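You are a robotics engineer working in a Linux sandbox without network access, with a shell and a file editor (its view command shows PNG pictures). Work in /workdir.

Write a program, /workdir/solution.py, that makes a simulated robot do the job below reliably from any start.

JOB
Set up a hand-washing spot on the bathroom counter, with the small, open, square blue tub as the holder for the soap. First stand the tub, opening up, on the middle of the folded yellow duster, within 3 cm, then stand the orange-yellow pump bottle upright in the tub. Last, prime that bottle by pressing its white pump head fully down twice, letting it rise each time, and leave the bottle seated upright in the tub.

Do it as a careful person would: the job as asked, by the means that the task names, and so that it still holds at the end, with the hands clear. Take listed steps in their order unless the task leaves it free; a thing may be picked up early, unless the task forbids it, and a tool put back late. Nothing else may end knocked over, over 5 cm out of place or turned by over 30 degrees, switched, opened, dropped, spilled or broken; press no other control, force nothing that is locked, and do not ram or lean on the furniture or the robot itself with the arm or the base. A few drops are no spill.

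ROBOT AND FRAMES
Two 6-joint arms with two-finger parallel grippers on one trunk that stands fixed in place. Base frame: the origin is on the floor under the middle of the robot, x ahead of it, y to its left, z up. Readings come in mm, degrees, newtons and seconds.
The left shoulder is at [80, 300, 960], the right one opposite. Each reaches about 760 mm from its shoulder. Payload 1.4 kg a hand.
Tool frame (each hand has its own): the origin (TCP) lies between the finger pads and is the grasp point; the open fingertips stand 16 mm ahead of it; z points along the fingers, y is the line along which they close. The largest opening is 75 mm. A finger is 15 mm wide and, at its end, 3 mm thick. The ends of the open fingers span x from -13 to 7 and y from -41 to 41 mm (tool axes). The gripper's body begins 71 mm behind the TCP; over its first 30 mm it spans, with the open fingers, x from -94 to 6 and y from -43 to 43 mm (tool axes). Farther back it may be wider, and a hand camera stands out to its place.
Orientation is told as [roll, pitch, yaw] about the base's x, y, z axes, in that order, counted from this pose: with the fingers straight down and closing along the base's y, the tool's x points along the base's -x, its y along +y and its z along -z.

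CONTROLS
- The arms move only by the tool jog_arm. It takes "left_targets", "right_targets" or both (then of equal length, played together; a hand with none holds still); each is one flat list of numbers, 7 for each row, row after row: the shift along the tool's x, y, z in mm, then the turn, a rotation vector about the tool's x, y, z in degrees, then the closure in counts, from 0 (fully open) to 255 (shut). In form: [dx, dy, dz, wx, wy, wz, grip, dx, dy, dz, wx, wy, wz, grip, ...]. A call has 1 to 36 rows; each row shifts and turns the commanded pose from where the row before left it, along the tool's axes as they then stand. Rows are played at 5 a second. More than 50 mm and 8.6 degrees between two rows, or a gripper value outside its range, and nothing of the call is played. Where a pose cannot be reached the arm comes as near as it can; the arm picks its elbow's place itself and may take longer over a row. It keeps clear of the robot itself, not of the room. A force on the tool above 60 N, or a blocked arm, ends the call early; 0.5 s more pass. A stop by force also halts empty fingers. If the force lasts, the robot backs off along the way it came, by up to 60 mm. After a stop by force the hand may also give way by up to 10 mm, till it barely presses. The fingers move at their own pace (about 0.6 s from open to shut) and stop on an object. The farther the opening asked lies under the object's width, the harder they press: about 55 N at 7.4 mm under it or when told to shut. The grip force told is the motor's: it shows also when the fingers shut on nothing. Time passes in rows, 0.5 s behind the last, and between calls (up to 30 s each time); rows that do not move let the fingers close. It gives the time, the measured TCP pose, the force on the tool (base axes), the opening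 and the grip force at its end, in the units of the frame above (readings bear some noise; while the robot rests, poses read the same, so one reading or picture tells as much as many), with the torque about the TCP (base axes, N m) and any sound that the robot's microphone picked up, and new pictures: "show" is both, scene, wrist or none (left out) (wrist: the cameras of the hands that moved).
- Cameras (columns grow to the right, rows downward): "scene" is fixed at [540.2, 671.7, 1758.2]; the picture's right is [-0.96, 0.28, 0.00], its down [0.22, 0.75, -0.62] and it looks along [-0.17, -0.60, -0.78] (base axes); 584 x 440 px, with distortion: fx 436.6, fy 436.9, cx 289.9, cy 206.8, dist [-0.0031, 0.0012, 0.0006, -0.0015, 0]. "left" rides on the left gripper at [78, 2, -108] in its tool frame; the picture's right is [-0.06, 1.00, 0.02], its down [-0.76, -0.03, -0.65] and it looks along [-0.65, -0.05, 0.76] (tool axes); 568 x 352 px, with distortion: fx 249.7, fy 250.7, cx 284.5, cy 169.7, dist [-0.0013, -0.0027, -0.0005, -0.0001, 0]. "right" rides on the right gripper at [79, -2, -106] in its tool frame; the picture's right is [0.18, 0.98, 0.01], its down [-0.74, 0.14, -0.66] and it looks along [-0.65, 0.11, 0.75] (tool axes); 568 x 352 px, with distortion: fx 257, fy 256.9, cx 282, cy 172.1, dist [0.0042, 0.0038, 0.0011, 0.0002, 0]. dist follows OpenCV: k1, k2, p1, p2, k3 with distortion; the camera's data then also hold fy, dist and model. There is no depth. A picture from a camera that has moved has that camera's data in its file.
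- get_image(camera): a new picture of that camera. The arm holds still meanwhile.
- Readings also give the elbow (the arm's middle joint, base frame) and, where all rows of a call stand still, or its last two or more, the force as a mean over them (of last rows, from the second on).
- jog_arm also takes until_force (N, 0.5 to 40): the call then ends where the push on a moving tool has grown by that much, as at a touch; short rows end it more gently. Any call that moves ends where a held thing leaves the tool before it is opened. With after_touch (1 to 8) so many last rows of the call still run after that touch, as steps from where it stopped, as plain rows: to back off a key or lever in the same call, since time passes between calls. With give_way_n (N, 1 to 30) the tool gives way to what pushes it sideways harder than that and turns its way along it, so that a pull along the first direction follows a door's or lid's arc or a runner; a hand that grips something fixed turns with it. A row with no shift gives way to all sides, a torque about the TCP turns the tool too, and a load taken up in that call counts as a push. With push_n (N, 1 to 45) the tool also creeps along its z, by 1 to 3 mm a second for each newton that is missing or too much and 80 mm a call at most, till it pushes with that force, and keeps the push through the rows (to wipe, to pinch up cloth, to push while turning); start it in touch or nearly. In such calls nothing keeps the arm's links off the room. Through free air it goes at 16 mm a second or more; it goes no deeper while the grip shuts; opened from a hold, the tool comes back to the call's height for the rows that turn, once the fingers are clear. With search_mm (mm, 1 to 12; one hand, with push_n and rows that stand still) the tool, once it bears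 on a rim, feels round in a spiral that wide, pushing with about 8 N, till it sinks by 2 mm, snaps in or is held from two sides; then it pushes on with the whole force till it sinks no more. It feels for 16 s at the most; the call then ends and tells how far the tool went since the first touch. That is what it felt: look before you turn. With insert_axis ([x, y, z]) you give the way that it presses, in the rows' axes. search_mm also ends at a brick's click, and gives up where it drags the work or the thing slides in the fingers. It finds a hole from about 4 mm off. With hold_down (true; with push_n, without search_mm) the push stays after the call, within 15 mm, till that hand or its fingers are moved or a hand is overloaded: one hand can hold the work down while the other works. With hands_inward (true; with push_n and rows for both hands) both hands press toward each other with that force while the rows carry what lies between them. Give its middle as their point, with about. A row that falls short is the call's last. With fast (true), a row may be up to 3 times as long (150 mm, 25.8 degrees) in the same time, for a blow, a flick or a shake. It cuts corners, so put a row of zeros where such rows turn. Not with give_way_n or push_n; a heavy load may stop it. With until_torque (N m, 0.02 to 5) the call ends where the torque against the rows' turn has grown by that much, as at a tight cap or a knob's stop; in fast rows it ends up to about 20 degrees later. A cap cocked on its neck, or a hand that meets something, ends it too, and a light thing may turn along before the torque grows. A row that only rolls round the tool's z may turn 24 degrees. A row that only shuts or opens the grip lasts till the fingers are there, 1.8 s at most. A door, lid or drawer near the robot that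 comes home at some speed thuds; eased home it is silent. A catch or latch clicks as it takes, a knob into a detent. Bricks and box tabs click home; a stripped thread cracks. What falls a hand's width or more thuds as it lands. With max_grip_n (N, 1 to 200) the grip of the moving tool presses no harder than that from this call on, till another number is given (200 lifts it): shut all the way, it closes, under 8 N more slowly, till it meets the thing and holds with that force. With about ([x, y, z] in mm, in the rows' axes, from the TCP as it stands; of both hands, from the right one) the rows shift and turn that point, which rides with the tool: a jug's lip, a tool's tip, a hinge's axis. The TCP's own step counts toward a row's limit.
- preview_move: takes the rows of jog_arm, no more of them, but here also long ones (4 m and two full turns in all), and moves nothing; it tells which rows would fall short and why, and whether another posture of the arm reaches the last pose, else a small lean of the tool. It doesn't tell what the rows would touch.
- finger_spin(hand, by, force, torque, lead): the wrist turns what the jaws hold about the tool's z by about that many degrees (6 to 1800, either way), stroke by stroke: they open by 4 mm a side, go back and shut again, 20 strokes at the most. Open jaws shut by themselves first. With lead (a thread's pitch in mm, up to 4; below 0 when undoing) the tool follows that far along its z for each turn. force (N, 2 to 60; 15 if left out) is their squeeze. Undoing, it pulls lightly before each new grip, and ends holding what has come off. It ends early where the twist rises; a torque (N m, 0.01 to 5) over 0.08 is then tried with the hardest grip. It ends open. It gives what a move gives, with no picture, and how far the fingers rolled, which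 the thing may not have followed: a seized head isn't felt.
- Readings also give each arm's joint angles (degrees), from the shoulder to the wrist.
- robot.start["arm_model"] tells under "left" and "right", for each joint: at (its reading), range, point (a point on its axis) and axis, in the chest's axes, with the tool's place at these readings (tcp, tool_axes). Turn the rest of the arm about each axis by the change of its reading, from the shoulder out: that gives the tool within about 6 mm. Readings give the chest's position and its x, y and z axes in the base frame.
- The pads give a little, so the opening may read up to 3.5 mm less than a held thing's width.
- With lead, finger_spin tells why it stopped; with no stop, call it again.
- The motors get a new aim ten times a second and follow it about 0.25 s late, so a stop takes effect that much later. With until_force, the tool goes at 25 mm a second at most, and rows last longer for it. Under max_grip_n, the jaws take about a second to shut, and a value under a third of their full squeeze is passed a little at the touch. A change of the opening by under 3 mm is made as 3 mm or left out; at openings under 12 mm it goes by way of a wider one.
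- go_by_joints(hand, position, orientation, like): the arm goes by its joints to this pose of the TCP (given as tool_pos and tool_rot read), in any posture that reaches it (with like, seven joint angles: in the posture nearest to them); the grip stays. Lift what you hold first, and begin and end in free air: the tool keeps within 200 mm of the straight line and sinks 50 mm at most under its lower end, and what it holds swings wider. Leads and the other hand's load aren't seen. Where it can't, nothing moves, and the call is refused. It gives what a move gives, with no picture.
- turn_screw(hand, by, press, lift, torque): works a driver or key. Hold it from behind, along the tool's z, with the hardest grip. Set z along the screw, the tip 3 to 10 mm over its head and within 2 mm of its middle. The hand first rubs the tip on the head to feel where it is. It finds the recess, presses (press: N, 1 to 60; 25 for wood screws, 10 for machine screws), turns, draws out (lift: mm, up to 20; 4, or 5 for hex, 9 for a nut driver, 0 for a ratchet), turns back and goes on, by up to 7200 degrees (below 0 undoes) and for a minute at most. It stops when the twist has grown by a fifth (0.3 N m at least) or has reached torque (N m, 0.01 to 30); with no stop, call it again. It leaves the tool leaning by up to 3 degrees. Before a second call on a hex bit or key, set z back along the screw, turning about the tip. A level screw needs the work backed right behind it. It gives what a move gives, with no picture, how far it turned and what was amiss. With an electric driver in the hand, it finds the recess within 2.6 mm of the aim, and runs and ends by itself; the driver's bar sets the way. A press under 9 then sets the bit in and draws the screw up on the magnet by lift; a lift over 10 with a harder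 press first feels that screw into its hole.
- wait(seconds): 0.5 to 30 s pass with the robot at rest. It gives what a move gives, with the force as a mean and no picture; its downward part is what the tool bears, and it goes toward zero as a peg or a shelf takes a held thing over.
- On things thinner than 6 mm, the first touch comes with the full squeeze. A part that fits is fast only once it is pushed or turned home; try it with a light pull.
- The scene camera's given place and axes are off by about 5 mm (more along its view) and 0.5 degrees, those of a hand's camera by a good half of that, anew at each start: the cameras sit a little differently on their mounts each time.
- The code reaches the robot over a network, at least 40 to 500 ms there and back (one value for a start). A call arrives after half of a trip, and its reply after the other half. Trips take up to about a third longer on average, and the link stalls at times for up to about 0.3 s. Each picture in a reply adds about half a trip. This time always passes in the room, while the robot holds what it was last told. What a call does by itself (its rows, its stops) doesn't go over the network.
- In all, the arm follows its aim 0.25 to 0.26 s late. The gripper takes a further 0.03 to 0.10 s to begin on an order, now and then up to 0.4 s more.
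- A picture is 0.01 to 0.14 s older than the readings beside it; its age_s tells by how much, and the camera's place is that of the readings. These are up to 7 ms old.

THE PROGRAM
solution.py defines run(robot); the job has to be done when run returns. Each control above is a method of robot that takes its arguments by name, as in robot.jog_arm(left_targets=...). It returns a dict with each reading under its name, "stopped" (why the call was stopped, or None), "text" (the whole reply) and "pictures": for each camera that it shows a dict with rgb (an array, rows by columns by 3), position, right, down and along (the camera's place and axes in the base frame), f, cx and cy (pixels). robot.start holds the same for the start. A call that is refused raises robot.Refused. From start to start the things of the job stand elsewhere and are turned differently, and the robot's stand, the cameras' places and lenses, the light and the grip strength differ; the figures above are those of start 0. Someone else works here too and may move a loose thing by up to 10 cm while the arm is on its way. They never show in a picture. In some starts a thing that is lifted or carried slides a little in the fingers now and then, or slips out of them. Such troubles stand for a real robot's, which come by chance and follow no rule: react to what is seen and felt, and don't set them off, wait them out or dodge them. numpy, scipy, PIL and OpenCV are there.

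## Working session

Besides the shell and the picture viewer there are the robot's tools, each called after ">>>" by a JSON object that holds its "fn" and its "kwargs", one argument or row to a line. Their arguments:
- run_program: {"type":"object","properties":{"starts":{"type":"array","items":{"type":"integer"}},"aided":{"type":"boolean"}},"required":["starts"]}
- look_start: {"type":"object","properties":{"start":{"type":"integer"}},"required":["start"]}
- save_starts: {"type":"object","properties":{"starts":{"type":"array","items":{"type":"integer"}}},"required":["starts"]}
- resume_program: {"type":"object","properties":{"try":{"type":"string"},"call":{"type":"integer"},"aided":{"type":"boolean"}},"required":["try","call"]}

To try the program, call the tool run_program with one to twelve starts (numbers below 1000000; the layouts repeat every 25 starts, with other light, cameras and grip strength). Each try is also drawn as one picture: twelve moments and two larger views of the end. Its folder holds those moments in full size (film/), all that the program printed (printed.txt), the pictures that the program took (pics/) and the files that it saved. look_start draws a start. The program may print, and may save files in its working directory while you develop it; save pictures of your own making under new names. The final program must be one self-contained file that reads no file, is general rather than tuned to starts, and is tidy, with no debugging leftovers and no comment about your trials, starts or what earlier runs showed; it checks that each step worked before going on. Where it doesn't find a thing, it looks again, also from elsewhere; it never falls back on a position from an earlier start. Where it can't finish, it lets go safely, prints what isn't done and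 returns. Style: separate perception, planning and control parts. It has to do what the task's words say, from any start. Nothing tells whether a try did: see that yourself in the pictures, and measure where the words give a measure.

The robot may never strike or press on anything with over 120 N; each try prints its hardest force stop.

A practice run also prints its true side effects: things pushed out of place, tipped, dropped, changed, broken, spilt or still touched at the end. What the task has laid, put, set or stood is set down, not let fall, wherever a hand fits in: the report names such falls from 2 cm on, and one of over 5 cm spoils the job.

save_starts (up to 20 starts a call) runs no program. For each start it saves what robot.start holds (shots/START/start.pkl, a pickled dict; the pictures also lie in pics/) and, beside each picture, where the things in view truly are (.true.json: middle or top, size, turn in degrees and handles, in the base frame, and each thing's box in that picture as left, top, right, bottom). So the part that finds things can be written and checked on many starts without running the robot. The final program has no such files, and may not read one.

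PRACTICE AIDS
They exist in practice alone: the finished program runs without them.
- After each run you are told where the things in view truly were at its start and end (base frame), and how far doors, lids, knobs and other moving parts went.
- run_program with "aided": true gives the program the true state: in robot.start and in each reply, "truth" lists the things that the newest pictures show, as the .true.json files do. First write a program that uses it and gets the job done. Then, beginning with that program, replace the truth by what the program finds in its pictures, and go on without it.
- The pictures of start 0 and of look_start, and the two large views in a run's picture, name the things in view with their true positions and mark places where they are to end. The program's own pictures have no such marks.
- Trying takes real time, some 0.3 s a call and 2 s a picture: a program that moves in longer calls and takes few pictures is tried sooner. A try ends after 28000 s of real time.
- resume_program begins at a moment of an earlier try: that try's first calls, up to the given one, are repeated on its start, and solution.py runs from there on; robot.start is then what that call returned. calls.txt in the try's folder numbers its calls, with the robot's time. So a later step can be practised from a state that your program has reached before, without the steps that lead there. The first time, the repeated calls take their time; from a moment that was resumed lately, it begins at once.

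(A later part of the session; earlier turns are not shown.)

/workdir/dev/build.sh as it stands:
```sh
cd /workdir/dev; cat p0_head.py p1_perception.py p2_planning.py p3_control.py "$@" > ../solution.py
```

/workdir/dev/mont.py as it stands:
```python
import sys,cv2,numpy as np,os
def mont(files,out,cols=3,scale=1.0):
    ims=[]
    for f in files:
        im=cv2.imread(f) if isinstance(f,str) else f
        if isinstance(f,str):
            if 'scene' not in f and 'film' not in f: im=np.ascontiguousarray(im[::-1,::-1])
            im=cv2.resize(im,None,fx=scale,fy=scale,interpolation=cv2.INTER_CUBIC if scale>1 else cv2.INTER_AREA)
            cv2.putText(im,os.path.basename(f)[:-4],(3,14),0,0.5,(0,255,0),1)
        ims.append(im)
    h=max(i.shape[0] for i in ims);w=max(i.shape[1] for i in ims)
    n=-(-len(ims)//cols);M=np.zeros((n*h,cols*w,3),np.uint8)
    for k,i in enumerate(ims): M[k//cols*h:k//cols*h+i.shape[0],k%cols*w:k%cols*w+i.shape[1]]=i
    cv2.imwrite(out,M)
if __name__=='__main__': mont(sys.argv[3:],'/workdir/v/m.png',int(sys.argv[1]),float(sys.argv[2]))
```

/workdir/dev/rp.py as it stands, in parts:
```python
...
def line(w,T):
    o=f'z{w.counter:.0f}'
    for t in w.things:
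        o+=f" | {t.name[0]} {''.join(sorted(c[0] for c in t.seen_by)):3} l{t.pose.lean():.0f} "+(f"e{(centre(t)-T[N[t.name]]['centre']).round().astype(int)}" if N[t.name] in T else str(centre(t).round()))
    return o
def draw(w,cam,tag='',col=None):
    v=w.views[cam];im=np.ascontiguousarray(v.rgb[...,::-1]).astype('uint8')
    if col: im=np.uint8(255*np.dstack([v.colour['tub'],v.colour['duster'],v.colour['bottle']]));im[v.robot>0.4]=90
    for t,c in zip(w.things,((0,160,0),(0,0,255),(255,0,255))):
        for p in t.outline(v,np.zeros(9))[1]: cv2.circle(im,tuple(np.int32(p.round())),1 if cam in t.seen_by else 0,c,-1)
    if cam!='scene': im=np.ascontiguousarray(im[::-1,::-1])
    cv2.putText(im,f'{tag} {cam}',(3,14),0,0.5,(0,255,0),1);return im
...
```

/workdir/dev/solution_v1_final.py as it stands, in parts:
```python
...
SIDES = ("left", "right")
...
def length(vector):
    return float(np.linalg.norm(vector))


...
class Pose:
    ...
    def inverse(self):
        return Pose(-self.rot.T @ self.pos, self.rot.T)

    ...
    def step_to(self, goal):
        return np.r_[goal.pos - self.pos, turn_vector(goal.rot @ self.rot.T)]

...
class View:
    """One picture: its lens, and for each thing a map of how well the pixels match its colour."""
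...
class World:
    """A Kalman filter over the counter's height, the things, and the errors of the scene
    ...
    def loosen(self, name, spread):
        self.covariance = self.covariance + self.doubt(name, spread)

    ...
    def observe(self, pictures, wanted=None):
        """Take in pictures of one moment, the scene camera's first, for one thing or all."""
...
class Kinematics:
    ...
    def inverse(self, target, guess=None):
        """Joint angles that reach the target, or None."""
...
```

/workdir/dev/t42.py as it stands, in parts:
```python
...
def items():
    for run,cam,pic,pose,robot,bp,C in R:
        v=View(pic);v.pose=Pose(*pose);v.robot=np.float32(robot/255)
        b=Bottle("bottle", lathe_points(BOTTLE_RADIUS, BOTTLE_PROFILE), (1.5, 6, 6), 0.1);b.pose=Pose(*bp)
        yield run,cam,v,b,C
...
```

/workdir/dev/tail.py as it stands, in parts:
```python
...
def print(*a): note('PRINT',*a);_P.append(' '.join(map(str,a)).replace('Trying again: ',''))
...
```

```bash
cd /workdir/dev && sed -n 471,900p p1_perception.py
```

```text
        rows[[0, 1, 5], self.index[thing.name][[0, 1, 5]]] = 1
        rows[2, self.index["counter"]] = 1
        sink, lean = (2.5, 1.5) if height else (0.5, 0.2)
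        self.tie(thing, rows, [spread, spread, sink, lean, lean, 0.1 * thing.yaw_spread])

    def forget(self, thing):
        """The thing may stand anywhere on the counter."""
        thing.found, thing.pose = False, Pose([500, 0, self.counter])
        self.rest(thing, 0, 300)
        self.loosen(thing.name, self.upset(thing))

    def hold(self, thing, side):
        """The thing rides with this hand. The oval bottle swivels as the jaws first close on it."""
        if thing is self.bottle and not thing.holder:
            self.loosen(thing.name, [0] * 7 + list(thing.stretch_spread[1:]))
        thing.holder, thing.in_hand = side, self.tool(side).inverse() @ thing.pose

    def upset(self, thing):
        """Spread by which a thing may have been moved, or have slid in the hand, unnoticed."""
        if thing.holder:
            return [10, 10, 10, 10, 10, 0.1 * thing.yaw_spread]
        return [60, 60, 0, 0, 0, thing.yaw_spread, 0, *thing.stretch_spread[1:]]

    def doubt(self, name, spread):
        """The covariance that this spread in the first entries of a part of the state adds."""
        variances = np.zeros(len(self.covariance))
        variances[self.index[name][:len(spread)]] = np.square(spread)
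        return np.diag(variances)

    def loosen(self, name, spread):
        self.covariance = self.covariance + self.doubt(name, spread)

    def unsettle(self, thing):
        """The thing may stand a little askew, on something low."""
        self.loosen(thing.name, [5, 5, 4, 5, 5, 0.1 * thing.yaw_spread])

    def strain(self, side):
        """A changing push bends the arm and sinks what it pushes on into the duster."""
        self.loosen(side, 1.5 * self.HAND_DRIFT)

    def frame_rows(self, name, point):
        """How the state's errors move something at point that rides on a hand or the scene camera."""
        rows = np.zeros((6, len(self.covariance)))
        rows[:, self.index[name]] = (carry_over(self.tool(name).pos, point)
                                     @ np.kron(np.eye(2), self.told[name].rot))
        return rows

    def follow(self, reply):
        """Take in the hands' readings; their errors drift as the posture changes."""
        for side in SIDES:
            told = tool_reading(reply, side)
            step = self.told[side].step_to(told)
            way = (length(step[:3]) + 3 * length(step[3:])) / 100
            self.loosen(side, np.sqrt(way) * self.HAND_DRIFT)
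            self.told[side] = told
            self.opening[side], self.elbow[side] = reply[side + "_width"], reply[side + "_elbow"]
        for thing in self.things:
            if thing.holder:
                thing.pose = self.tool(thing.holder) @ thing.in_hand
                self.tie(thing, self.frame_rows(thing.holder, thing.pose.pos),
                         [2, 2, 2, 1.5, 1.5, 0.05 * thing.yaw_spread])

    def observe(self, pictures, wanted=None):
        """Take in pictures of one moment, the scene camera's first, for one thing or all."""
        for thing in self.things:
            thing.seen_by = set()
            self.loosen(thing.name, [0.7, 0.7, 0, 0, 0, 0.01 * thing.yaw_spread])
        for name in ("scene",) + SIDES:
            if name not in pictures:
                continue
            view = self.views[name] = View(pictures[name])
            if name == "scene":
                self.told[name] = view.told
            else:
                self.true_up_mount(name, view)
            view.pose = self.tool(name) @ self.mount[name]
            if name == "scene":
                self.mask_arms(view)
            for thing in [wanted] if wanted else sorted(self.things, key=view.prominence, reverse=True):
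                if self.locate(thing, name, view):
                    thing.found = True
                    thing.seen_by.add(name)
                    view.pose = self.tool(name) @ self.mount[name]
        for thing in self.things:
            if thing.holder:
                self.hold(thing, thing.holder)

    def map_clutter(self):
        """Draw the map of the worktop afresh from each camera's newest picture."""
        self.worktop = Worktop()
        for view in self.views.values():
            self.worktop.add(view, self.counter, [thing for thing in self.things if thing.found])

    def hidden(self, thing, view):
        """Where the thing's outline may be covered by the robot or another thing."""
        mask = view.robot
        away = heading(bearing(thing.pose.pos - view.pose.pos))
        farthest = 0 if thing is self.bottle else ((thing.body() - thing.pose.pos) @ away).max()
        for rival in (self.tub, self.bottle):
            if rival is not thing and rival.found:
                nearer = rival.body()[(rival.body() - thing.pose.pos) @ away < farthest]
                mask = np.maximum(mask, view.cover(nearer, 2) * (view.colour[thing.name] < 0.5))
        return mask

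    def seeds(self, thing, view, spread):
        """Steps that would put the thing on a patch of its colour, somewhere within reach."""
        middle = thing.points.mean(0, keepdims=True)
        for pixel, radius in view.patches(thing.name):
            step = np.zeros(9)
            for _ in range(4):
                spot = thing.body(step, middle)
                slopes = thing.pixel_slopes(view, step, spot)[:, 0].T
                gain = spread @ slopes.T @ np.linalg.inv(slopes @ spread @ slopes.T + 25 * np.eye(2))
                step = gain @ (pixel - view.project(spot)[0] + slopes @ step)
            x, y, _ = thing.pose.pos + step[:3]
            if step @ np.linalg.solve(spread, step) > 25 or not (250 < x < 760 and abs(y) < 560):
                continue
            if length(step[:2]) > max(100, 2.3 * np.sqrt(spread[0, 0])):
                continue
            if 0.4 < radius / (inner_depth(view.cover(thing.body(step))).max() + 0.1) < 1.7:
                for yaw in (0, 30, -30) if thing.yaw_spread > 1 and not thing.holder else (0,):
                    yield step + yaw * np.eye(9)[5]

    def locate(self, thing, camera, view):
        """Find the thing in the view and correct the state by it; tells whether it was seen.
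        A surprise is put down to the thing, or, if another camera has just seen it, to this camera,
        unless that has just been checked against another thing."""
        rows = np.zeros((9, len(self.covariance)))
        rows[:, self.index[thing.name]] = np.eye(9)
        rows[:6] -= self.frame_rows(camera, thing.pose.pos)
        model_error = np.diag(np.square([0.6, 0.6, 0.6, 0.6, 0.6, 0.6, 1.5, 1.2, 1.2]))
        tight = rows @ self.covariance @ rows.T + model_error
        confirmed = thing.seen_by and camera != thing.holder
        settled = confirmed and any(camera in rival.seen_by for rival in self.things if not rival.holder)
        surprise = (camera, 3 * self.HAND_DRIFT) if confirmed else (thing.name, self.upset(thing))
        loose = tight + rows @ self.doubt(*surprise) @ rows.T
        hidden = self.hidden(thing, view)
        if thing is self.tub and camera == "scene" and self.duster.seen_by:
            view.see_through_tub(self.duster)

        def fit(spread, step, reaches):
            return Sighting(view, thing, hidden, np.linalg.inv(spread), step, reaches)

        def evidence(spread):
            return best.pull @ np.linalg.solve(best.information + np.linalg.inv(spread), best.pull)

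        wide = (12, 12, 8, 5, 3, 3) if camera == "scene" else (30, 20, 12, 8, 5, 3, 3)
        expected = [fit(tight, np.zeros(9), reaches) for reaches in (wide, wide[-3:]) if thing.found]
        fits = [(1.15 * found.merit(), found) for found in expected]
        if not settled and not any(found.merit() and found.share > 0.75 for found in expected):
            for step in self.seeds(thing, view, loose):
                found = fit(loose, step, wide)
                if thing.found and length(found.step[:3]) < 25:
                    fits.append((found.merit(), found))
                elif found.matches >= Sighting.ENOUGH_TO_SURPRISE:
                    fits.append((ramp(thing.likeness(view, found.step), 0.35, 0.5) * found.merit(), found))
        merit, best = max(fits, key=lambda option: option[0], default=(0, None))
        if not merit:
            return False
        spread = tight
        if evidence(loose) - evidence(tight) > 16:
            if settled or best.matches < Sighting.ENOUGH_TO_SURPRISE:
                return False
            self.loosen(*surprise)
            spread = loose
        remaining = np.linalg.inv(best.information + np.linalg.inv(spread))
        gain = np.linalg.solve(spread, rows @ self.covariance).T
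        self.covariance = self.covariance - gain @ (spread - remaining) @ gain.T
        self.correct(gain @ remaining @ best.pull)
        return True

    def correct(self, change):
        """Apply a change of the whole state."""
        self.covariance = (self.covariance + self.covariance.T) / 2
        self.counter += change[self.index["counter"]].item()
        for name, error in self.error.items():
            self.error[name] = error.stepped(change[self.index[name]])
        for thing in self.things:
            step = change[self.index[thing.name]]
            thing.pose, thing.stretch = thing.pose.stepped(step), thing.stretch + step[6:]
```

```bash
cd /workdir/dev && sh build.sh tail.py && echo built
```

```text
built
```

>>> {"fn": "run_program", "kwargs": {
  "starts": [17],
  "aided": true
}}

```text
start 17: the program ran to its end; ended at 124 s after 147 calls; force stops 0; side effects: hand wash pump bottle tipped; picture: runs/031_start17/film.png
truly, at the start (base frame, mm): detergent cup middle [552.0, -58.0, 910.0], turned -87.0 degrees; folded duster middle [504.0, 223.0, 892.0]; hand wash pump bottle middle [582.0, 34.0, 951.0], turned 100.0 degrees; hand wash pump bottle pump middle [588.0, 35.0, 1046.0], slid to -0.0 (shut 0.0, open 12.0); spectacles middle [683.0, 278.0, 903.0], turned -88.0 degrees; counter top right drawer middle [668.0, -523.0, 714.0], slid to 0.0 (shut 0.0, open 391.0); dental retainer middle [687.0, 424.0, 887.0], turned 2.0 degrees; silver bangle middle [681.0, 141.0, 887.0], turned 0.0 degrees; rinsing cup middle [753.0, -81.0, 920.0], turned -47.0 degrees; tablet middle [672.0, 23.0, 888.0], turned -135.0 degrees; hair dryer middle [798.0, -291.0, 920.0], turned -88.0 degrees; tablet middle [694.0,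 13.0, 888.0], turned 81.0 degrees; pill dish middle [687.0, 26.0, 888.0], turned -27.0 degrees; ultrasonic cleaner start button middle [742.0, 236.0, 930.0], slid to -0.0 (shut 0.0, open 3.0); counter left door middle [454.0, 249.0, 470.0], turned to 0.0 degrees (shut 0.0, open 105.0); tablet middle [693.0, 38.0, 888.0], turned -27.0 degrees
truly, at the end (base frame, mm): detergent cup middle [507.0, 226.0, 929.0], turned -12.0 degrees; folded duster middle [503.0, 223.0, 892.0]; hand wash pump bottle middle [443.0, 29.0, 907.0], turned -125.0 degrees; washer cup top [507.0, 226.0, 905.0], turned -12.0 degrees; hand wash pump bottle pump middle [365.0, 84.0, 902.0], slid to -0.0 (shut 0.0, open 12.0)
truly, parts that move: hand wash pump bottle pump slides from 0 (shut) to 12 (open) mm: -0 at the start, -0 to -0 on the way, -0 at the end; counter top right drawer slides from 0 (shut) to 391 (open) mm: 0 at the start, 0 to 0 on the way, 0 at the end; ultrasonic cleaner start button slides from 0 (shut) to 3 (open) mm: -0 at the start, -0 to -0 on the way, -0 at the end; counter left door turns from 0 (shut) to 105 (open) degrees: 0 at the start, 0 to 0 on the way, 0 at the end; facial steamer switch slides from 0 (shut) to 12 (open) mm: 0 at the start, 0 to 0 on the way, 0 at the end; hair dryer switch slides from 0 (shut) to 18 (open) mm: 0 at the start, 0 to 0 on the way, 0 at the end; ultrasonic cleaner lid turns from 0 (shut) to 98 (open) degrees: -0 at the start, -0 to -0 on the way, -0 at the end
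the tub is not where it was x1 / the bottle is not where it was x1 / no hand can bring the bottle there x10 / Not done: stand the bottle in the tub; press the pump twice x1
```

View /workdir/runs/031_start17/film.png

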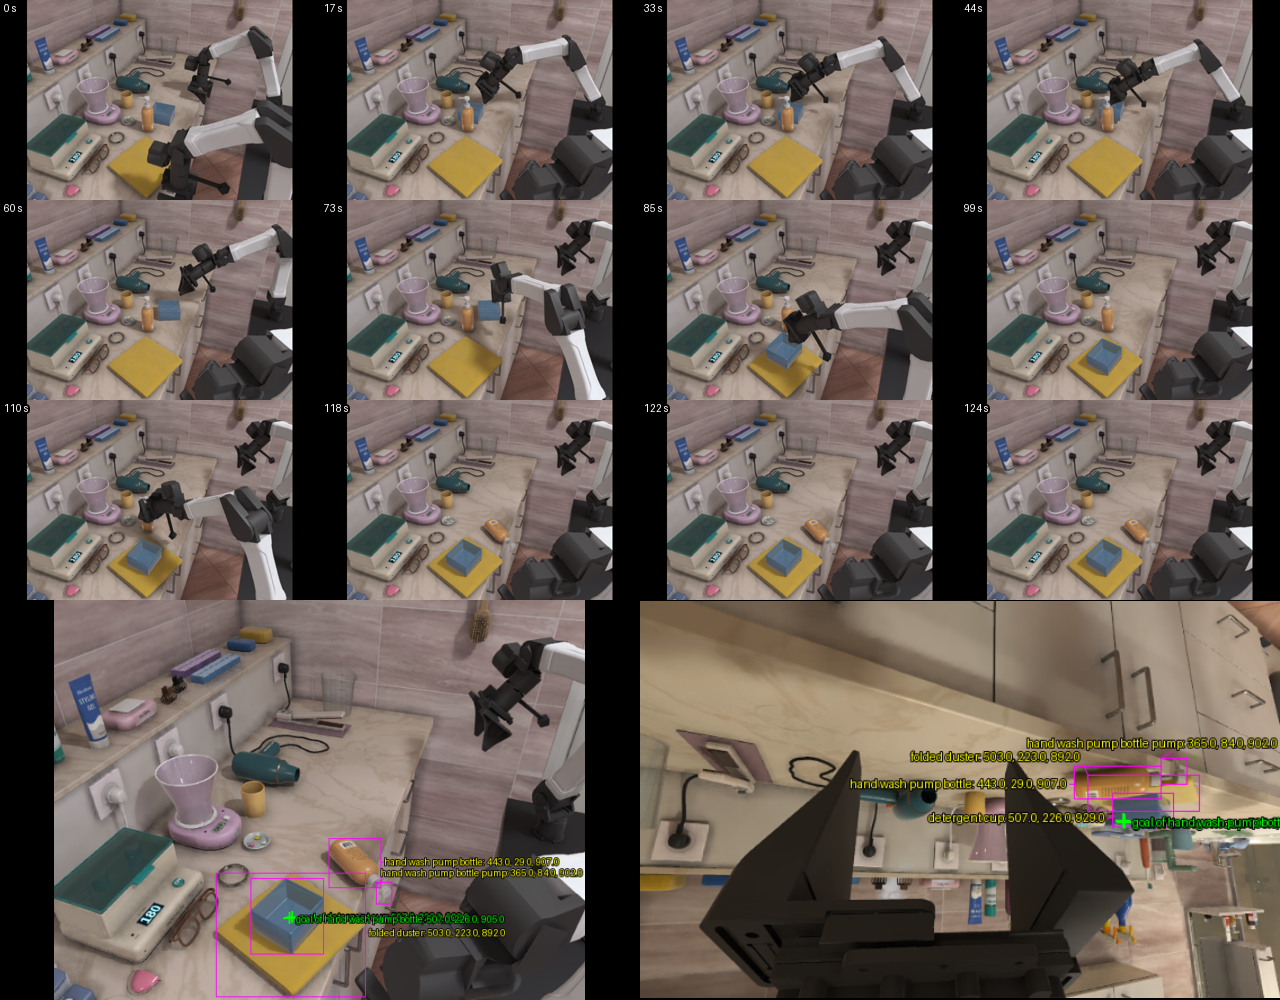

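```bash
cd /workdir/runs/031_start17 && cut -c1-230 notes.txt | head -130
```

```text
[0]   see z872 | d s   [505 222 882] l0.0 | t s   [555 -61 900] l0.0 | b s   [583  33 940] l0.0
[1]   move l [ 244.2  400.4 1032.2] lag [-0.9  0.3 -2.7] f [ 0.  -2.1 -2.7] w 75.0  t 3.6
[2]   move r [ 244.6 -400.4 1031.7] lag [-0.5 -0.4 -3.2] f [ 1.4  1.6 -1.8] w 75.0  t 7.0
[2] recover
[2] park
[2] park
[5]   see z882 | d lrs [501 229 891] l0.0 e[-3  6 -1] L | t lrs [551 -50 909] l0.1 e[-1  8 -1] L0 | b rs  [579  42 949] l0.0 e[-3  8 -2] L0
[5] park
[5] park
[5] transfer tub right 5 35 -1 [500.  -60.  881.6] 29
[5] pick
[6]   move r [ 484.8 -100.4  993.7] lag [-0.5  0.4  0.8] f [-6.1 -2.5 -2.2] w 75.0  t 11.9
[8]   see z881 | d rs  [500 226 890] l0.1 e[-4  3 -2] L | t rs  [550 -53 908] l0.1 e[-2  5 -2] L0 | b rs  [578  40 949] l0.1 e[-4  6 -2] L0
[9]   grip r [475.7 -89.2 992.1] lag [0.2 0.6 0.9] f [-4.9 -1.3 -2.4] w 34.6 34.6 t 13.5
[10]   move r [538.  -95.8 968.4] lag [-3.2  2.1  3.2] f [-7.3 -3.2 -3.6] w 34.6  t 15.8
[11]   settle r [540.4 -99.1 965.7] lag [-4.1  0.9  3.8] f [-7.7 -3.5 -1. ] w 34.6  t 16.6
[13]   loosen tub
[13]   see z881 | d rs  [501 226 890] l0.1 e[-3  3 -2] L | t r   [605 -41 909] l0.1 e[-2  7 -1] L0 | b rs  [578  41 949] l0.1 e[-4  7 -2] L0
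[13] TROUBLE in pick the tub is not where it was
[13] PRINT Trying again: the tub is not where it was
[13] recover
[14]   move r [ 473.6  -97.9 1037.8] lag [ 3.1  1.7 -3.3] f [ 2.7  1.1 -0.2] w 34.6  t 19.8
[14] park
[14] park
[15]   move r [ 245.  -398.6 1032.7] lag [-0.2  1.3 -2.2] f [-0.3  1.2 -3.1] w 74.6  t 23.2
[18]   see z881 | d lrs [500 226 890] l0.1 e[-4  3 -2] L | t lrs [604 -43 908] l0.1 e[-3  5 -2] L0 | b rs  [577  40 948] l0.1 e[-5  6 -3] L0
[18] park
[18] park
[18] transfer tub right 5 50 -1 [525.  -90.  880.5] 24
[18] pick
[18]   route [[393.0, -248.0, 1045.0], [538.0, -92.0, 992.0]]
[19]   move r [535.7 -93.1 993.8] lag [-2.3 -0.8  1.7] f [-8.4 -4.7 -2.2] w 74.6  t 28.2
[21]   see z880 | d rs  [500 226 890] l0.1 e[-4  3 -2] L | t rs  [603 -43 908] l0.1 e[-4  5 -2] L0 | b rs  [577  40 948] l0.1 e[-5  6 -3] L0
[22]   grip r [529.7 -88.7 994.6] lag [-1.3 -0.3  2.6] f [-0.5 -0.6  0.3] w 34.6 34.6 t 29.8
[23]   move r [592.5 -85.9 967.9] lag [-2.9  1.   3. ] f [-7.6 -2.8 -1.4] w 34.6  t 32.0
[24]   settle r [594.5 -86.4 963.8] lag [-3.7  1.4  1.9] f [-4.9 -2.4 -1.3] w 34.6  t 32.8
[26]   see z880 | d s   [500 226 889] l0.1 e[-4  3 -3] L | t s   [604 -43 908] l0.2 e[-3  5 -2] L0 | b rs  [577  40 948] l0.1 e[-5  6 -3] L0
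[29]   see z880 | d ls  [500 227 889] l0.1 e[-4  4 -3] L | t lrs [602 -39 909] l1.9 e[-5  9 -1] L0 | b rs  [577  41 947] l0.0 e[-5  7 -4] L0
[30]   move r [606.8 -80.7 925.7] lag [-0.3  1.7  7.6] f [-1.4 -1.1  0.8] w 34.6  t 35.6
[31]   settle r [606.5 -80.5 918.1] lag [-1.1  3.6  7.2] f [-2.9 -0.9  0.9] w 34.6  t 36.5
[33]   see z879 | d s   [499 226 889] l0.1 e[-5  3 -3] L | t rs  [601 -39 910] l2.4 e[-6  9  0] L0 | b rs  [577  40 947] l0.0 e[-5  6 -4] L0
[38]   settle r [605.8 -82.1 917.4] lag [ -1.9  -0.4 -12.4] f [-3.8 -1.3 -2.4] w 34.6  t 40.9
[39]   grip r [605.7 -81.7 919.2] lag [ -2.   -0.  -10.5] f [2.4 1.3 0.1] w 2.3 2.3 t 42.2
[40]   move r [603.6 -83.5 938.9] lag [ -3.8  -2.4 -19.8] f [-3.6 -1.5 -3.6] w 2.3  t 44.0
[42]   see z879 | d s   [499 226 888] l0.1 e[-5  3 -4] L | t rs  [596 -37 929] l1.5 e[-4  8 -2] L2 | b rs  [577  40 946] l0.0 e[-5  6 -5] L0
[42] put
[43]   move r [ 545.1 -130.6  937.4] lag [ -3.    0.3 -11.2] f [ 0.   0.5 -2.3] w 2.3  t 46.2
[46]   see z878 | d ls  [501 226 888] l0.1 e[-3  3 -4] L | t lrs [525 -86 929] l1.5 e[-4  8 -2] L2 | b s   [579  40 946] l0.0 e[-3  6 -5] L0
[55]   lower_onto r [ 550.3 -129.2  915.9] lag [ 1.5  1.8 11.9] f [-2.6  0.4  5. ] w 2.3 -0.5 t 54.3
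[57]   grip r [ 551.  -128.4  916.8] lag [0.8 0.9 3. ] f [-0.6  0.   1. ] w 34.3 34.3 t 56.6
[58]   move r [ 487.2 -157.2  984.6] lag [ 4.4  2.1 -2.2] f [ 4.   2.  -0.4] w 34.3  t 59.5
[60]   see z878 | d rs  [501 226 888] l0.1 e[-3  3 -4] L | t rs  [529 -89 906] l0.0 e[-4  7 -4] L0 | b rs  [579  40 946] l0.0 e[-3  6 -5] L0
[60] recover
[60] park
[60] park
[60]   route [[365.0, -277.0, 1041.0], [245.0, -400.0, 1035.0]]
[61]   move r [ 245.2 -400.5 1033. ] lag [ 0.1 -0.5 -2. ] f [-2.1  3.  -3.1] w 75.0  t 63.2
[64]   see z879 | d lrs [502 226 888] l0.1 e[-2  3 -4] L | t lrs [529 -88 906] l0.0 e[-4  8 -4] L0 | b s   [579  40 946] l0.0 e[-3  6 -5] L0
[64] park
[64] park
[64] transfer tub left -63 50 -1 None -10
[64] pick
[64]   route [[348.0, 176.0, 1037.0], [455.0, -47.0, 991.0]]
[65]   move l [455.5 -42.8 992.4] lag [0.1 3.9 1.9] f [-7.   5.7 -3. ] w 75.0  t 68.5
[67]   see z879 | d s   [501 225 888] l0.1 e[-3  2 -4] L | t ls  [529 -90 906] l0.0 e[-4  6 -4] L0 | b ls  [579  39 946] l0.0 e[-3  5 -5] L0
[68]   grip l [451.2 -34.4 994. ] lag [0.3 3.8 1.6] f [-4.6  2.2 -1.9] w 33.7 33.7 t 70.2
[69]   move l [480.  -98.3 967.4] lag [-0.9  2.7  3.9] f [-4.8  3.9 -1.6] w 33.7  t 72.4
[70]   settle l [ 481.2 -100.1  961.8] lag [-0.5  3.6  2.1] f [-10.1   8.3  -2.5] w 33.7  t 73.2
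[72]   see z879 | d s   [501 225 888] l0.2 e[-3  2 -4] L | t ls  [529 -90 907] l0.0 e[-4  6 -3] L0 | b s   [578  39 946] l0.1 e[-4  5 -5] L0
[73]   move l [ 486.7 -111.3  924.5] lag [0.4 0.2 9. ] f [-0.1  0.1  1.9] w 33.7  t 75.4
[74]   settle l [ 486.4 -111.4  914.7] lag [0.6 0.1 7.9] f [0.5 1.  1.6] w 33.7  t 76.5
[76]   see z879 | d s   [501 225 888] l0.2 e[-3  2 -4] L | t ls  [529 -90 907] l0.0 e[-4  6 -3] L0 | b s   [578  39 946] l0.1 e[-4  5 -5] L0
[76]   settle l [ 487.2 -110.7  913.9] lag [0.6 0.1 7.9] f [0.5 1.  1.6] w 33.7  t 76.5
[77]   grip l [ 487.3 -110.6  913.9] lag [0.7 0.2 7.9] f [-1.5  2.5  1.3] w 2.3 2.3 t 78.0
[78]   move l [ 486.7 -109.5  938. ] lag [ -1.7   2.3 -15.4] f [ 3.5 -2.2 -3.3] w 2.3  t 79.9
[80]   see z879 | d s   [501 225 888] l0.2 e[-3  2 -4] L | t ls  [529 -88 930] l0.9 e[-5  6 -2] L1 | b s   [578  39 946] l0.1 e[-4  5 -5] L0
[80] put
[80]   route [[400.0, 34.0, 979.0], [493.0, 178.0, 961.0]]
[81]   move l [489.3 176.9 960.9] lag [-5.8 -0.8 -3.2] f [-3.4  1.  -2.2] w 2.3  t 84.4
[84]   see z879 | d lrs [501 224 888] l0.1 e[-3  1 -4] L | t lrs [504 225 958] l0.7 e[-2  3 -3] L1 | b lrs [579  37 946] l0.0 e[-3  3 -5] L0
[90]   lower_onto l [495.6 175.2 932.3] lag [ 0.8 -0.2  7.4] f [-3.4  1.7  1.9] w 2.3 -0.5 t 90.5
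[92]   grip l [495.6 176.1 931.7] lag [-0.1  0.9  1.5] f [ 1.6 -1.   0.8] w 34.3 34.3 t 92.5
[93]   move l [ 427.2  187.8 1005.6] lag [ 3.3 -0.1  1.5] f [ 4.9 -0.7  2.1] w 34.3  t 95.1
[95]   see z879 | d ls  [501 223 888] l0.1 e[-3  0 -4] L | t ls  [505 225 925] l0.3 e[-2  3 -4] L1 | b ls  [579  37 946] l0.0 e[-3  3 -5] L0
[95] recover
[95] park
[95]   route [[337.0, 295.0, 1050.0], [245.0, 400.0, 1035.0]]
[96]   move l [ 244.2  399.7 1032.5] lag [-0.9 -0.4 -2.4] f [ 0.1 -4.9 -4.4] w 74.6  t 98.5
[96] park
[99]   see z879 | d lrs [501 224 889] l0.1 e[-3  1 -3] L | t lrs [505 224 926] l0.4 e[-2  2 -3] L1 | b rs  [579  37 947] l0.0 e[-3  3 -4] L0
[99] park
[99] park
[99] transfer bottle left -17 69 0 None -10
[99] pick
[99]   route [[245.0, 395.0, 1061.0], [469.0, 71.0, 1021.0], [469.0, 71.0, 991.0]]
[100]   move l [470.4  70.3 995.5] lag [ 0.9 -0.4  4.8] f [-0.2  1.9  3.9] w 74.6  t 103.4
[102]   see z880 | d s   [502 223 890] l0.1 e[-2  0 -2] L | t ls  [505 225 927] l0.4 e[-2  3 -2] L1 | b ls  [580  37 947] l0.0 e[-2  3 -4] L0
[103]   move l [516.5  55.5 972.3] lag [-3.8  0.7 -2.2] f [-4.3  1.8 -0.1] w 74.6  t 105.8
[104]   settle l [521.4  53.9 976.1] lag [-2.9 -0.3 -0.4] f [-4.1  1.7 -0.7] w 74.6  t 106.6
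[106]   see z880 | d ls  [502 223 890] l0.1 e[-2  0 -2] L | t s   [505 225 927] l0.5 e[-2  3 -2] L1 | b ls  [580  37 948] l0.0 e[-2  3 -3] L0
[107]   move l [575.6  36.  970.3] lag [-4.3 -0.8  3.9] f [-4.6  2.3 -0.9] w 74.6  t 109.0
[108]   settle l [581.   37.5 965.2] lag [-3.  -0.1  2.5] f [-6.   2.5  0.3] w 74.6  t 109.8
[110]   loosen bottle
[110]   see z880 | d s   [502 223 890] l0.1 e[-2  0 -2] L | t s   [505 225 927] l0.5 e[-2  3 -2] L1 | b s   [724 -40 948] l0.0 e[142 -74  -3] L0
[113]   see z880 | d rs  [502 223 890] l0.1 e[-2  0 -2] L | t rs  [505 225 927] l0.5 e[-2  3 -2] L1 | b s   [725 -40 948] l2.1 e[143 -74  -3] L0
[113] TROUBLE in pick the bottle is not where it was
[113] PRINT Trying again: the bottle is not where it was
[113] recover
[113] park
[113]   route [[245.0, 400.0, 1065.0], [245.0, 400.0, 1035.0]]
[114]   move l [ 244.5  400.6 1035.5] lag [-0.6  0.5  0.5] f [1.1 3.4 3.2] w 74.6  t 115.4
[114] park
[117]   see z881 | d ls  [502 223 890] l0.1 e[-1  0 -2] L | t lrs [505 226 928] l0.5 e[-2  0 -1] L0 | b s   [725 -41 948] l2.6 e[282 -70  41] L90
[117] park
[117] park
[117] TROUBLE in transfer no hand can bring the bottle there
[117] PRINT Trying again: no hand can bring the bottle there
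[117] recover
[117] park
[117] park
[120]   see z881 | d ls  [502 224 891] l0.2 e[-1  1 -1] L | t lrs [505 227 928] l0.6 e[-2  1 -1] L0 | b s   [725 -42 948] l3.3 e[282 -71  41] L90
[120] park
[120] park
[120] TROUBLE in transfer no hand can bring the bottle there
[120] PRINT Trying again: no hand can bring the bottle there
[120] recover
[120] park
[120] park
[123]   see z881 | d ls  [502 224 891] l0.2 e[-1  1 -1] L | t lrs [505 228 928] l0.6 e[-2  2 -1] L0 | b s   [726 -42 948] l3.8 e[283 -71  41] L90
[123] park
```

```bash
cd /workdir/dev && python rp.py 031_start17:106sl,110slSL,117sS,99r
```

```text
031_start17 99 z879 | d lrs l0 e[-3  1 -3] | t lrs l0 e[-2  2 -3] | b rs  l0 e[-3  3 -4]
031_start17 106 z880 | d ls  l0 e[-2  0 -2] | t s   l0 e[-2  3 -2] | b ls  l0 e[-2  3 -3]
031_start17 110 z880 | d s   l0 e[-2  0 -2] | t s   l0 e[-2  3 -2] | b s   l0 e[142 -74  -3]
031_start17 117 z881 | d ls  l0 e[-1  0 -2] | t lrs l1 e[-2  0 -1] | b s   l3 e[282 -70  41]
```

View /workdir/v/m.png

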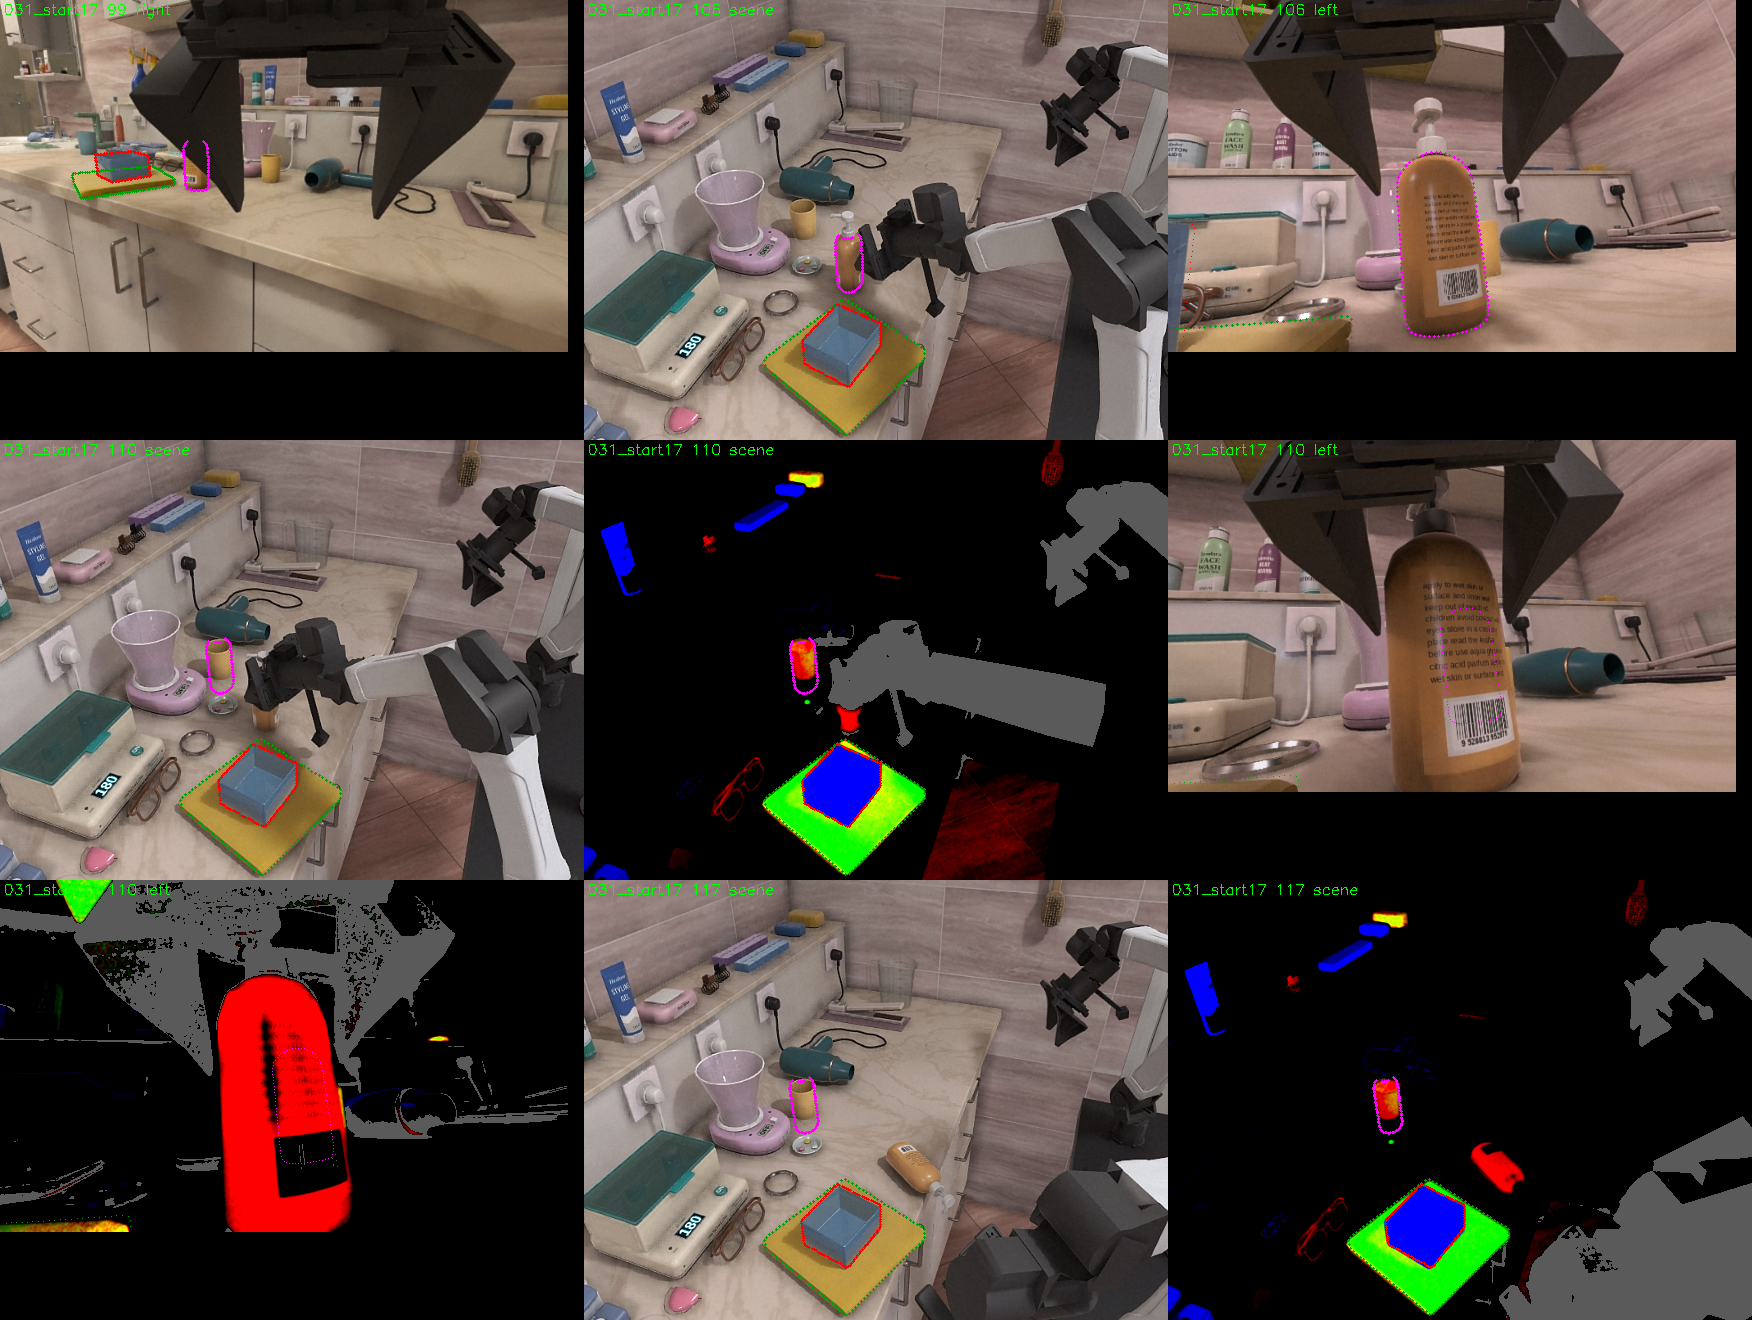

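```bash
cd /workdir/dev && cat ../runs/030_start17/pics/005_left.json; echo; cat ../runs/030_start17/pics/008_scene.json; echo; ls ../runs/030_start17/pics/*.png | xargs -n1 basename | tr '\n' ' '; echo; cat t25.py; echo ------; cat t34.py; nproc; ls ../runs | wc -l; ls ../runs/*/log.pkl | wc -l; df -h /workdir | tail -1
```

```text
{"position": [124.8, 458.7, 1077.2], "right": [0.4293, 0.9005, 0.0697], "down": [0.2951, -0.2128, 0.9314], "along": [0.8536, -0.3793, -0.3571], "f": 248.3, "cx": 297.8, "cy": 173.4, "fy": 248.1, "dist": [-0.0094, -0.007, -0.0007, -0.0002, 0], "model": "radial", "age_s": 0.027}
{"position": [226.5, 738.0, 1578.3], "right": [-0.9247, -0.3808, 0.0], "down": [-0.216, 0.5245, -0.8235], "along": [0.3136, -0.7615, -0.5672], "f": 509.2, "cx": 296.3, "cy": 217.4, "fy": 508.1, "dist": [0.0063, -0.0078, -0.0018, 0.0019, 0], "model": "radial", "age_s": 0.061}
000_left.png 000_right.png 000_scene.png 004_scene.png 005_left.png 006_right.png 008_scene.png 009_right.png 013_scene.png 014_right.png 017_scene.png 018_right.png 025_scene.png 026_right.png 028_scene.png 029_left.png 030_right.png 032_scene.png 033_left.png 034_right.png 048_scene.png 049_right.png 051_scene.png 052_left.png 053_right.png 055_scene.png 056_left.png 059_scene.png 060_left.png 063_scene.png 064_left.png 067_scene.png 068_left.png 070_scene.png 071_left.png 072_right.png 074_scene.png 075_left.png 076_right.png 087_scene.png 088_left.png 090_scene.png 091_left.png 092_right.png 093_scene.png 094_left.png 095_right.png 096_scene.png 097_left.png 098_right.png 099_scene.png 100_left.png 101_right.png 102_scene.png 103_left.png 104_right.png 105_scene.png 106_left.png 107_right.png 108_scene.png 109_left.png 110_right.png 111_scene.png 112_left.png 113_right.png 114_scene.png 115_left.png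 116_right.png 117_scene.png 118_left.png 119_right.png 120_scene.png 121_left.png 122_right.png 123_scene.png 124_left.png 125_right.png 126_scene.png 127_left.png 128_right.png 
# aggregated replay metrics
from rp import *
import glob
from multiprocessing import Pool
ol=World.loosen;LO=[]
def lo(w,n,sp):
    if sp[0] in(60,10,10.5): LO.append(n[0])
    ol(w,n,sp)
World.loosen=lo
def one(run):
    M={k:[] for k in('t-d','heldt','heldtlean','b-t','blean','abs','unseen','hand','nseen')};LO.clear()
    def cb(w,i,p,T):
        if i<4 or 'scene' not in p or T[N['bottle']]['tilt']>20: return
        E={t.name:centre(t)-T[N[t.name]]['centre'] for t in w.things}
        a=lambda k,v:M[k].append((v,f'{run[1:3]}_{run[9:]}:{i}'))
        for t in w.things:
            if t.seen_by: a('abs',length(E[t.name]))
        if length(level(w.tub.pose.pos-w.duster.pose.pos))<70:
            a('heldt' if w.tub.holder else 't-d',length(level(E['tub']-E['duster'])));a('unseen',float(not w.tub.seen_by))
            if w.tub.holder: a('heldtlean',abs(w.tub.pose.lean()-T[N['tub']]['tilt']))
            if length(level(w.bottle.pose.pos-w.tub.pose.pos))<40: a('b-t',length(level(E['bottle']-E['tub'])))
        for sd in SIDES:
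            if sd in p: a('hand',length(w.error[sd].pos));a('nseen',sum(sd in t.seen_by for t in w.things))
        if w.bottle.holder: a('blean',abs(w.bottle.pose.lean()-T[N['bottle']]['tilt']))
    s,w=replay(run,84 if run=='017_start38' else 1e9,cb=cb)
    return M,LO[3:]
runs=[d.split('/')[-1] for pat in sys.argv[1:] for d in sorted(glob.glob(f'/workdir/runs/{pat}*'))]
cv2.setNumThreads(1)
with Pool(2) as p: R=p.map(one,runs,1)
for k in R[0][0]:
    a=sorted(sum((r[0][k] for r in R),[]))[::-1];print(f'{k:10} mean {np.mean([x[0] for x in a]):.2f}',' '.join(f'{v:.0f}@{n}' for v,n in a[:6]))
L=sum((r[1] for r in R),[]);print({k:L.count(k) for k in sorted(set(L))})
------
from rp import *
import glob,inspect
from multiprocessing import Pool
ol=World.loosen;LO=[]
def lo(w,n,sp):
    fr=inspect.currentframe().f_back
    if fr.f_code.co_name=='locate':
        L=fr.f_locals;b=L['best'];LO.append(f"{n} by {L['camera']}/{L['thing'].name} held={bool(L['thing'].holder)} m{b.matches} sh{b.share:.2f} step{b.step[:6].round()}")
    ol(w,n,sp)
World.loosen=lo
def one(run):
    out=[];LO.clear();last={}
    def cb(w,i,p,T):
        for x in LO:
            k=x.split('/')[1].split()[0]
            mv=length(np.array(T[N[k]]['centre'])-last[k]) if k in last else -1
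            if i>0: out.append(f'{run[1:3]}_{run[9:]}:{i} {x} truly {mv:.0f}')
        LO.clear()
        for k in N:
            if N[k] in T: last[k]=np.array(T[N[k]]['centre'])
    s,w=replay(run,84 if run=='017_start38' else 1e9,cb=cb)
    return out
runs=[d.split('/')[-1] for pat in sys.argv[1:] for d in sorted(glob.glob(f'/workdir/runs/{pat}*'))]
cv2.setNumThreads(1)
with Pool(2) as p: print('\n'.join(sum(p.map(one,runs,1),[])))
2
118
101
/dev/vda        252G   11G   72G  13% /
```

```bash
cd /workdir/dev && sh build.sh && cmp ../solution.py solution_v1_final.py && cat > rpics.py <<'EOF'
# approximate replay of a run from its saved pictures only (no log): hand poses come from the hand cameras' data
from rp import *
import glob,json,os
def load(path):
    p=json.load(open(path[:-4]+'.json'));p['rgb']=cv2.imread(path)[...,::-1];return p
def groups(run):
    G=[]
    for f in sorted(glob.glob(f'/workdir/runs/{run}/pics/*.png')):
        n,c=os.path.basename(f)[:-4].split('_');n=int(n)
        if n==0:
            if not G: G.append((0,{}))
        elif c=='scene' or c in G[-1][1] or n>G[-1][0]+2: G.append((n,{}))
        G[-1][1][c]=f
    return G
if __name__=='__main__':
    run,like=sys.argv[1:3]
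    s=pickle.load(open(f'/workdir/runs/{like}/log.pkl','rb'))[0]
    w=World(s);M={k:w.told[k].inverse()@View(s['pictures'][k]).told for k in SIDES};ims=[]
    for n,g in groups(run):
        if n>100: break
        p={c:load(f) for c,f in g.items()}
        for k in SIDES:
            if k in p:
                told=View(p[k]).told@M[k].inverse();st=w.told[k].step_to(told)
                w.loosen(k,np.sqrt((length(st[:3])+3*length(st[3:]))/100)*w.HAND_DRIFT);w.told[k]=told
        w.observe(p if n else {'scene':p['scene']});print(n,line(w,{}))
        if str(n) in sys.argv[3:]: ims.append(draw(w,'scene',str(n)))
    if ims: mont(ims,'/workdir/v/m.png',3)
EOF
python rpics.py 030_start17 031_start17 59 63 67 70 74 90
```

```text
0 z872 | d s   l0 [505. 222. 882.] | t s   l0 [555. -61. 900.] | b s   l0 [583.  33. 940.]
4 z881 | d lrs l0 [501. 229. 891.] | t lrs l0 [551. -50. 909.] | b rs  l0 [579.  42. 949.]
8 z881 | d rs  l0 [500. 226. 890.] | t rs  l0 [550. -53. 908.] | b rs  l0 [577.  40. 949.]
13 z880 | d rs  l0 [500. 226. 890.] | t rs  l0 [550. -52. 908.] | b rs  l0 [578.  40. 948.]
17 z880 | d s   l0 [500. 227. 889.] | t rs  l0 [550. -51. 908.] | b rs  l0 [578.  40. 948.]
25 z880 | d s   l0 [500. 227. 890.] | t rs  l0 [561. -83. 908.] | b s   l0 [577.  41. 948.]
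28 z882 | d ls  l0 [504. 235. 892.] | t rs  l0 [512. -72. 910.] | b s   l0 [582.  50. 950.]
32 z883 | d ls  l0 [505. 236. 892.] | t rs  l0 [510. -72. 910.] | b s   l0 [582.  52. 950.]
48 z883 | d rs  l0 [505. 236. 892.] | t rs  l0 [503. -50. 910.] | b s   l0 [583.  52. 950.]
51 z883 | d lrs l0 [505. 236. 892.] | t lrs l0 [504. -49. 910.] | b s   l0 [583.  52. 950.]
55 z881 | d s   l0 [504. 234. 891.] | t ls  l0 [503. -52. 909.] | b ls  l0 [582.  50. 949.]
59 z881 | d s   l0 [504. 234. 891.] | t ls  l0 [503. -52. 909.] | b s   l0 [582.  50. 949.]
63 z881 | d s   l0 [505. 234. 891.] | t ls  l0 [503. -52. 909.] | b s   l0 [582.  50. 949.]
67 z881 | d s   l0 [504. 234. 891.] | t ls  l0 [521. -94. 909.] | b s   l0 [582.  50. 949.]
70 z882 | d lrs l0 [505. 233. 891.] | t     l0 [523. -95. 909.] | b s   l0 [727. -27. 949.]
74 z881 | d lrs l0 [506. 233. 891.] | t     l0 [523. -95. 909.] | b s   l0 [728. -27. 949.]
87 z881 | d ls  l0 [506. 233. 891.] | t     l0 [524. -94. 909.] | b s   l0 [729. -27. 949.]
90 z882 | d lrs l0 [507. 233. 891.] | t     l0 [524. -94. 909.] | b s   l0 [729. -28. 949.]
93 z882 | d lrs l0 [507. 233. 891.] | t     l0 [524. -94. 909.] | b s   l0 [729. -28. 949.]
96 z882 | d lrs l0 [507. 233. 891.] | t     l0 [524. -94. 909.] | b s   l0 [730. -28. 949.]
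99 z882 | d lrs l0 [508. 233. 891.] | t     l0 [524. -94. 909.] | b s   l0 [730. -28. 949.]
```

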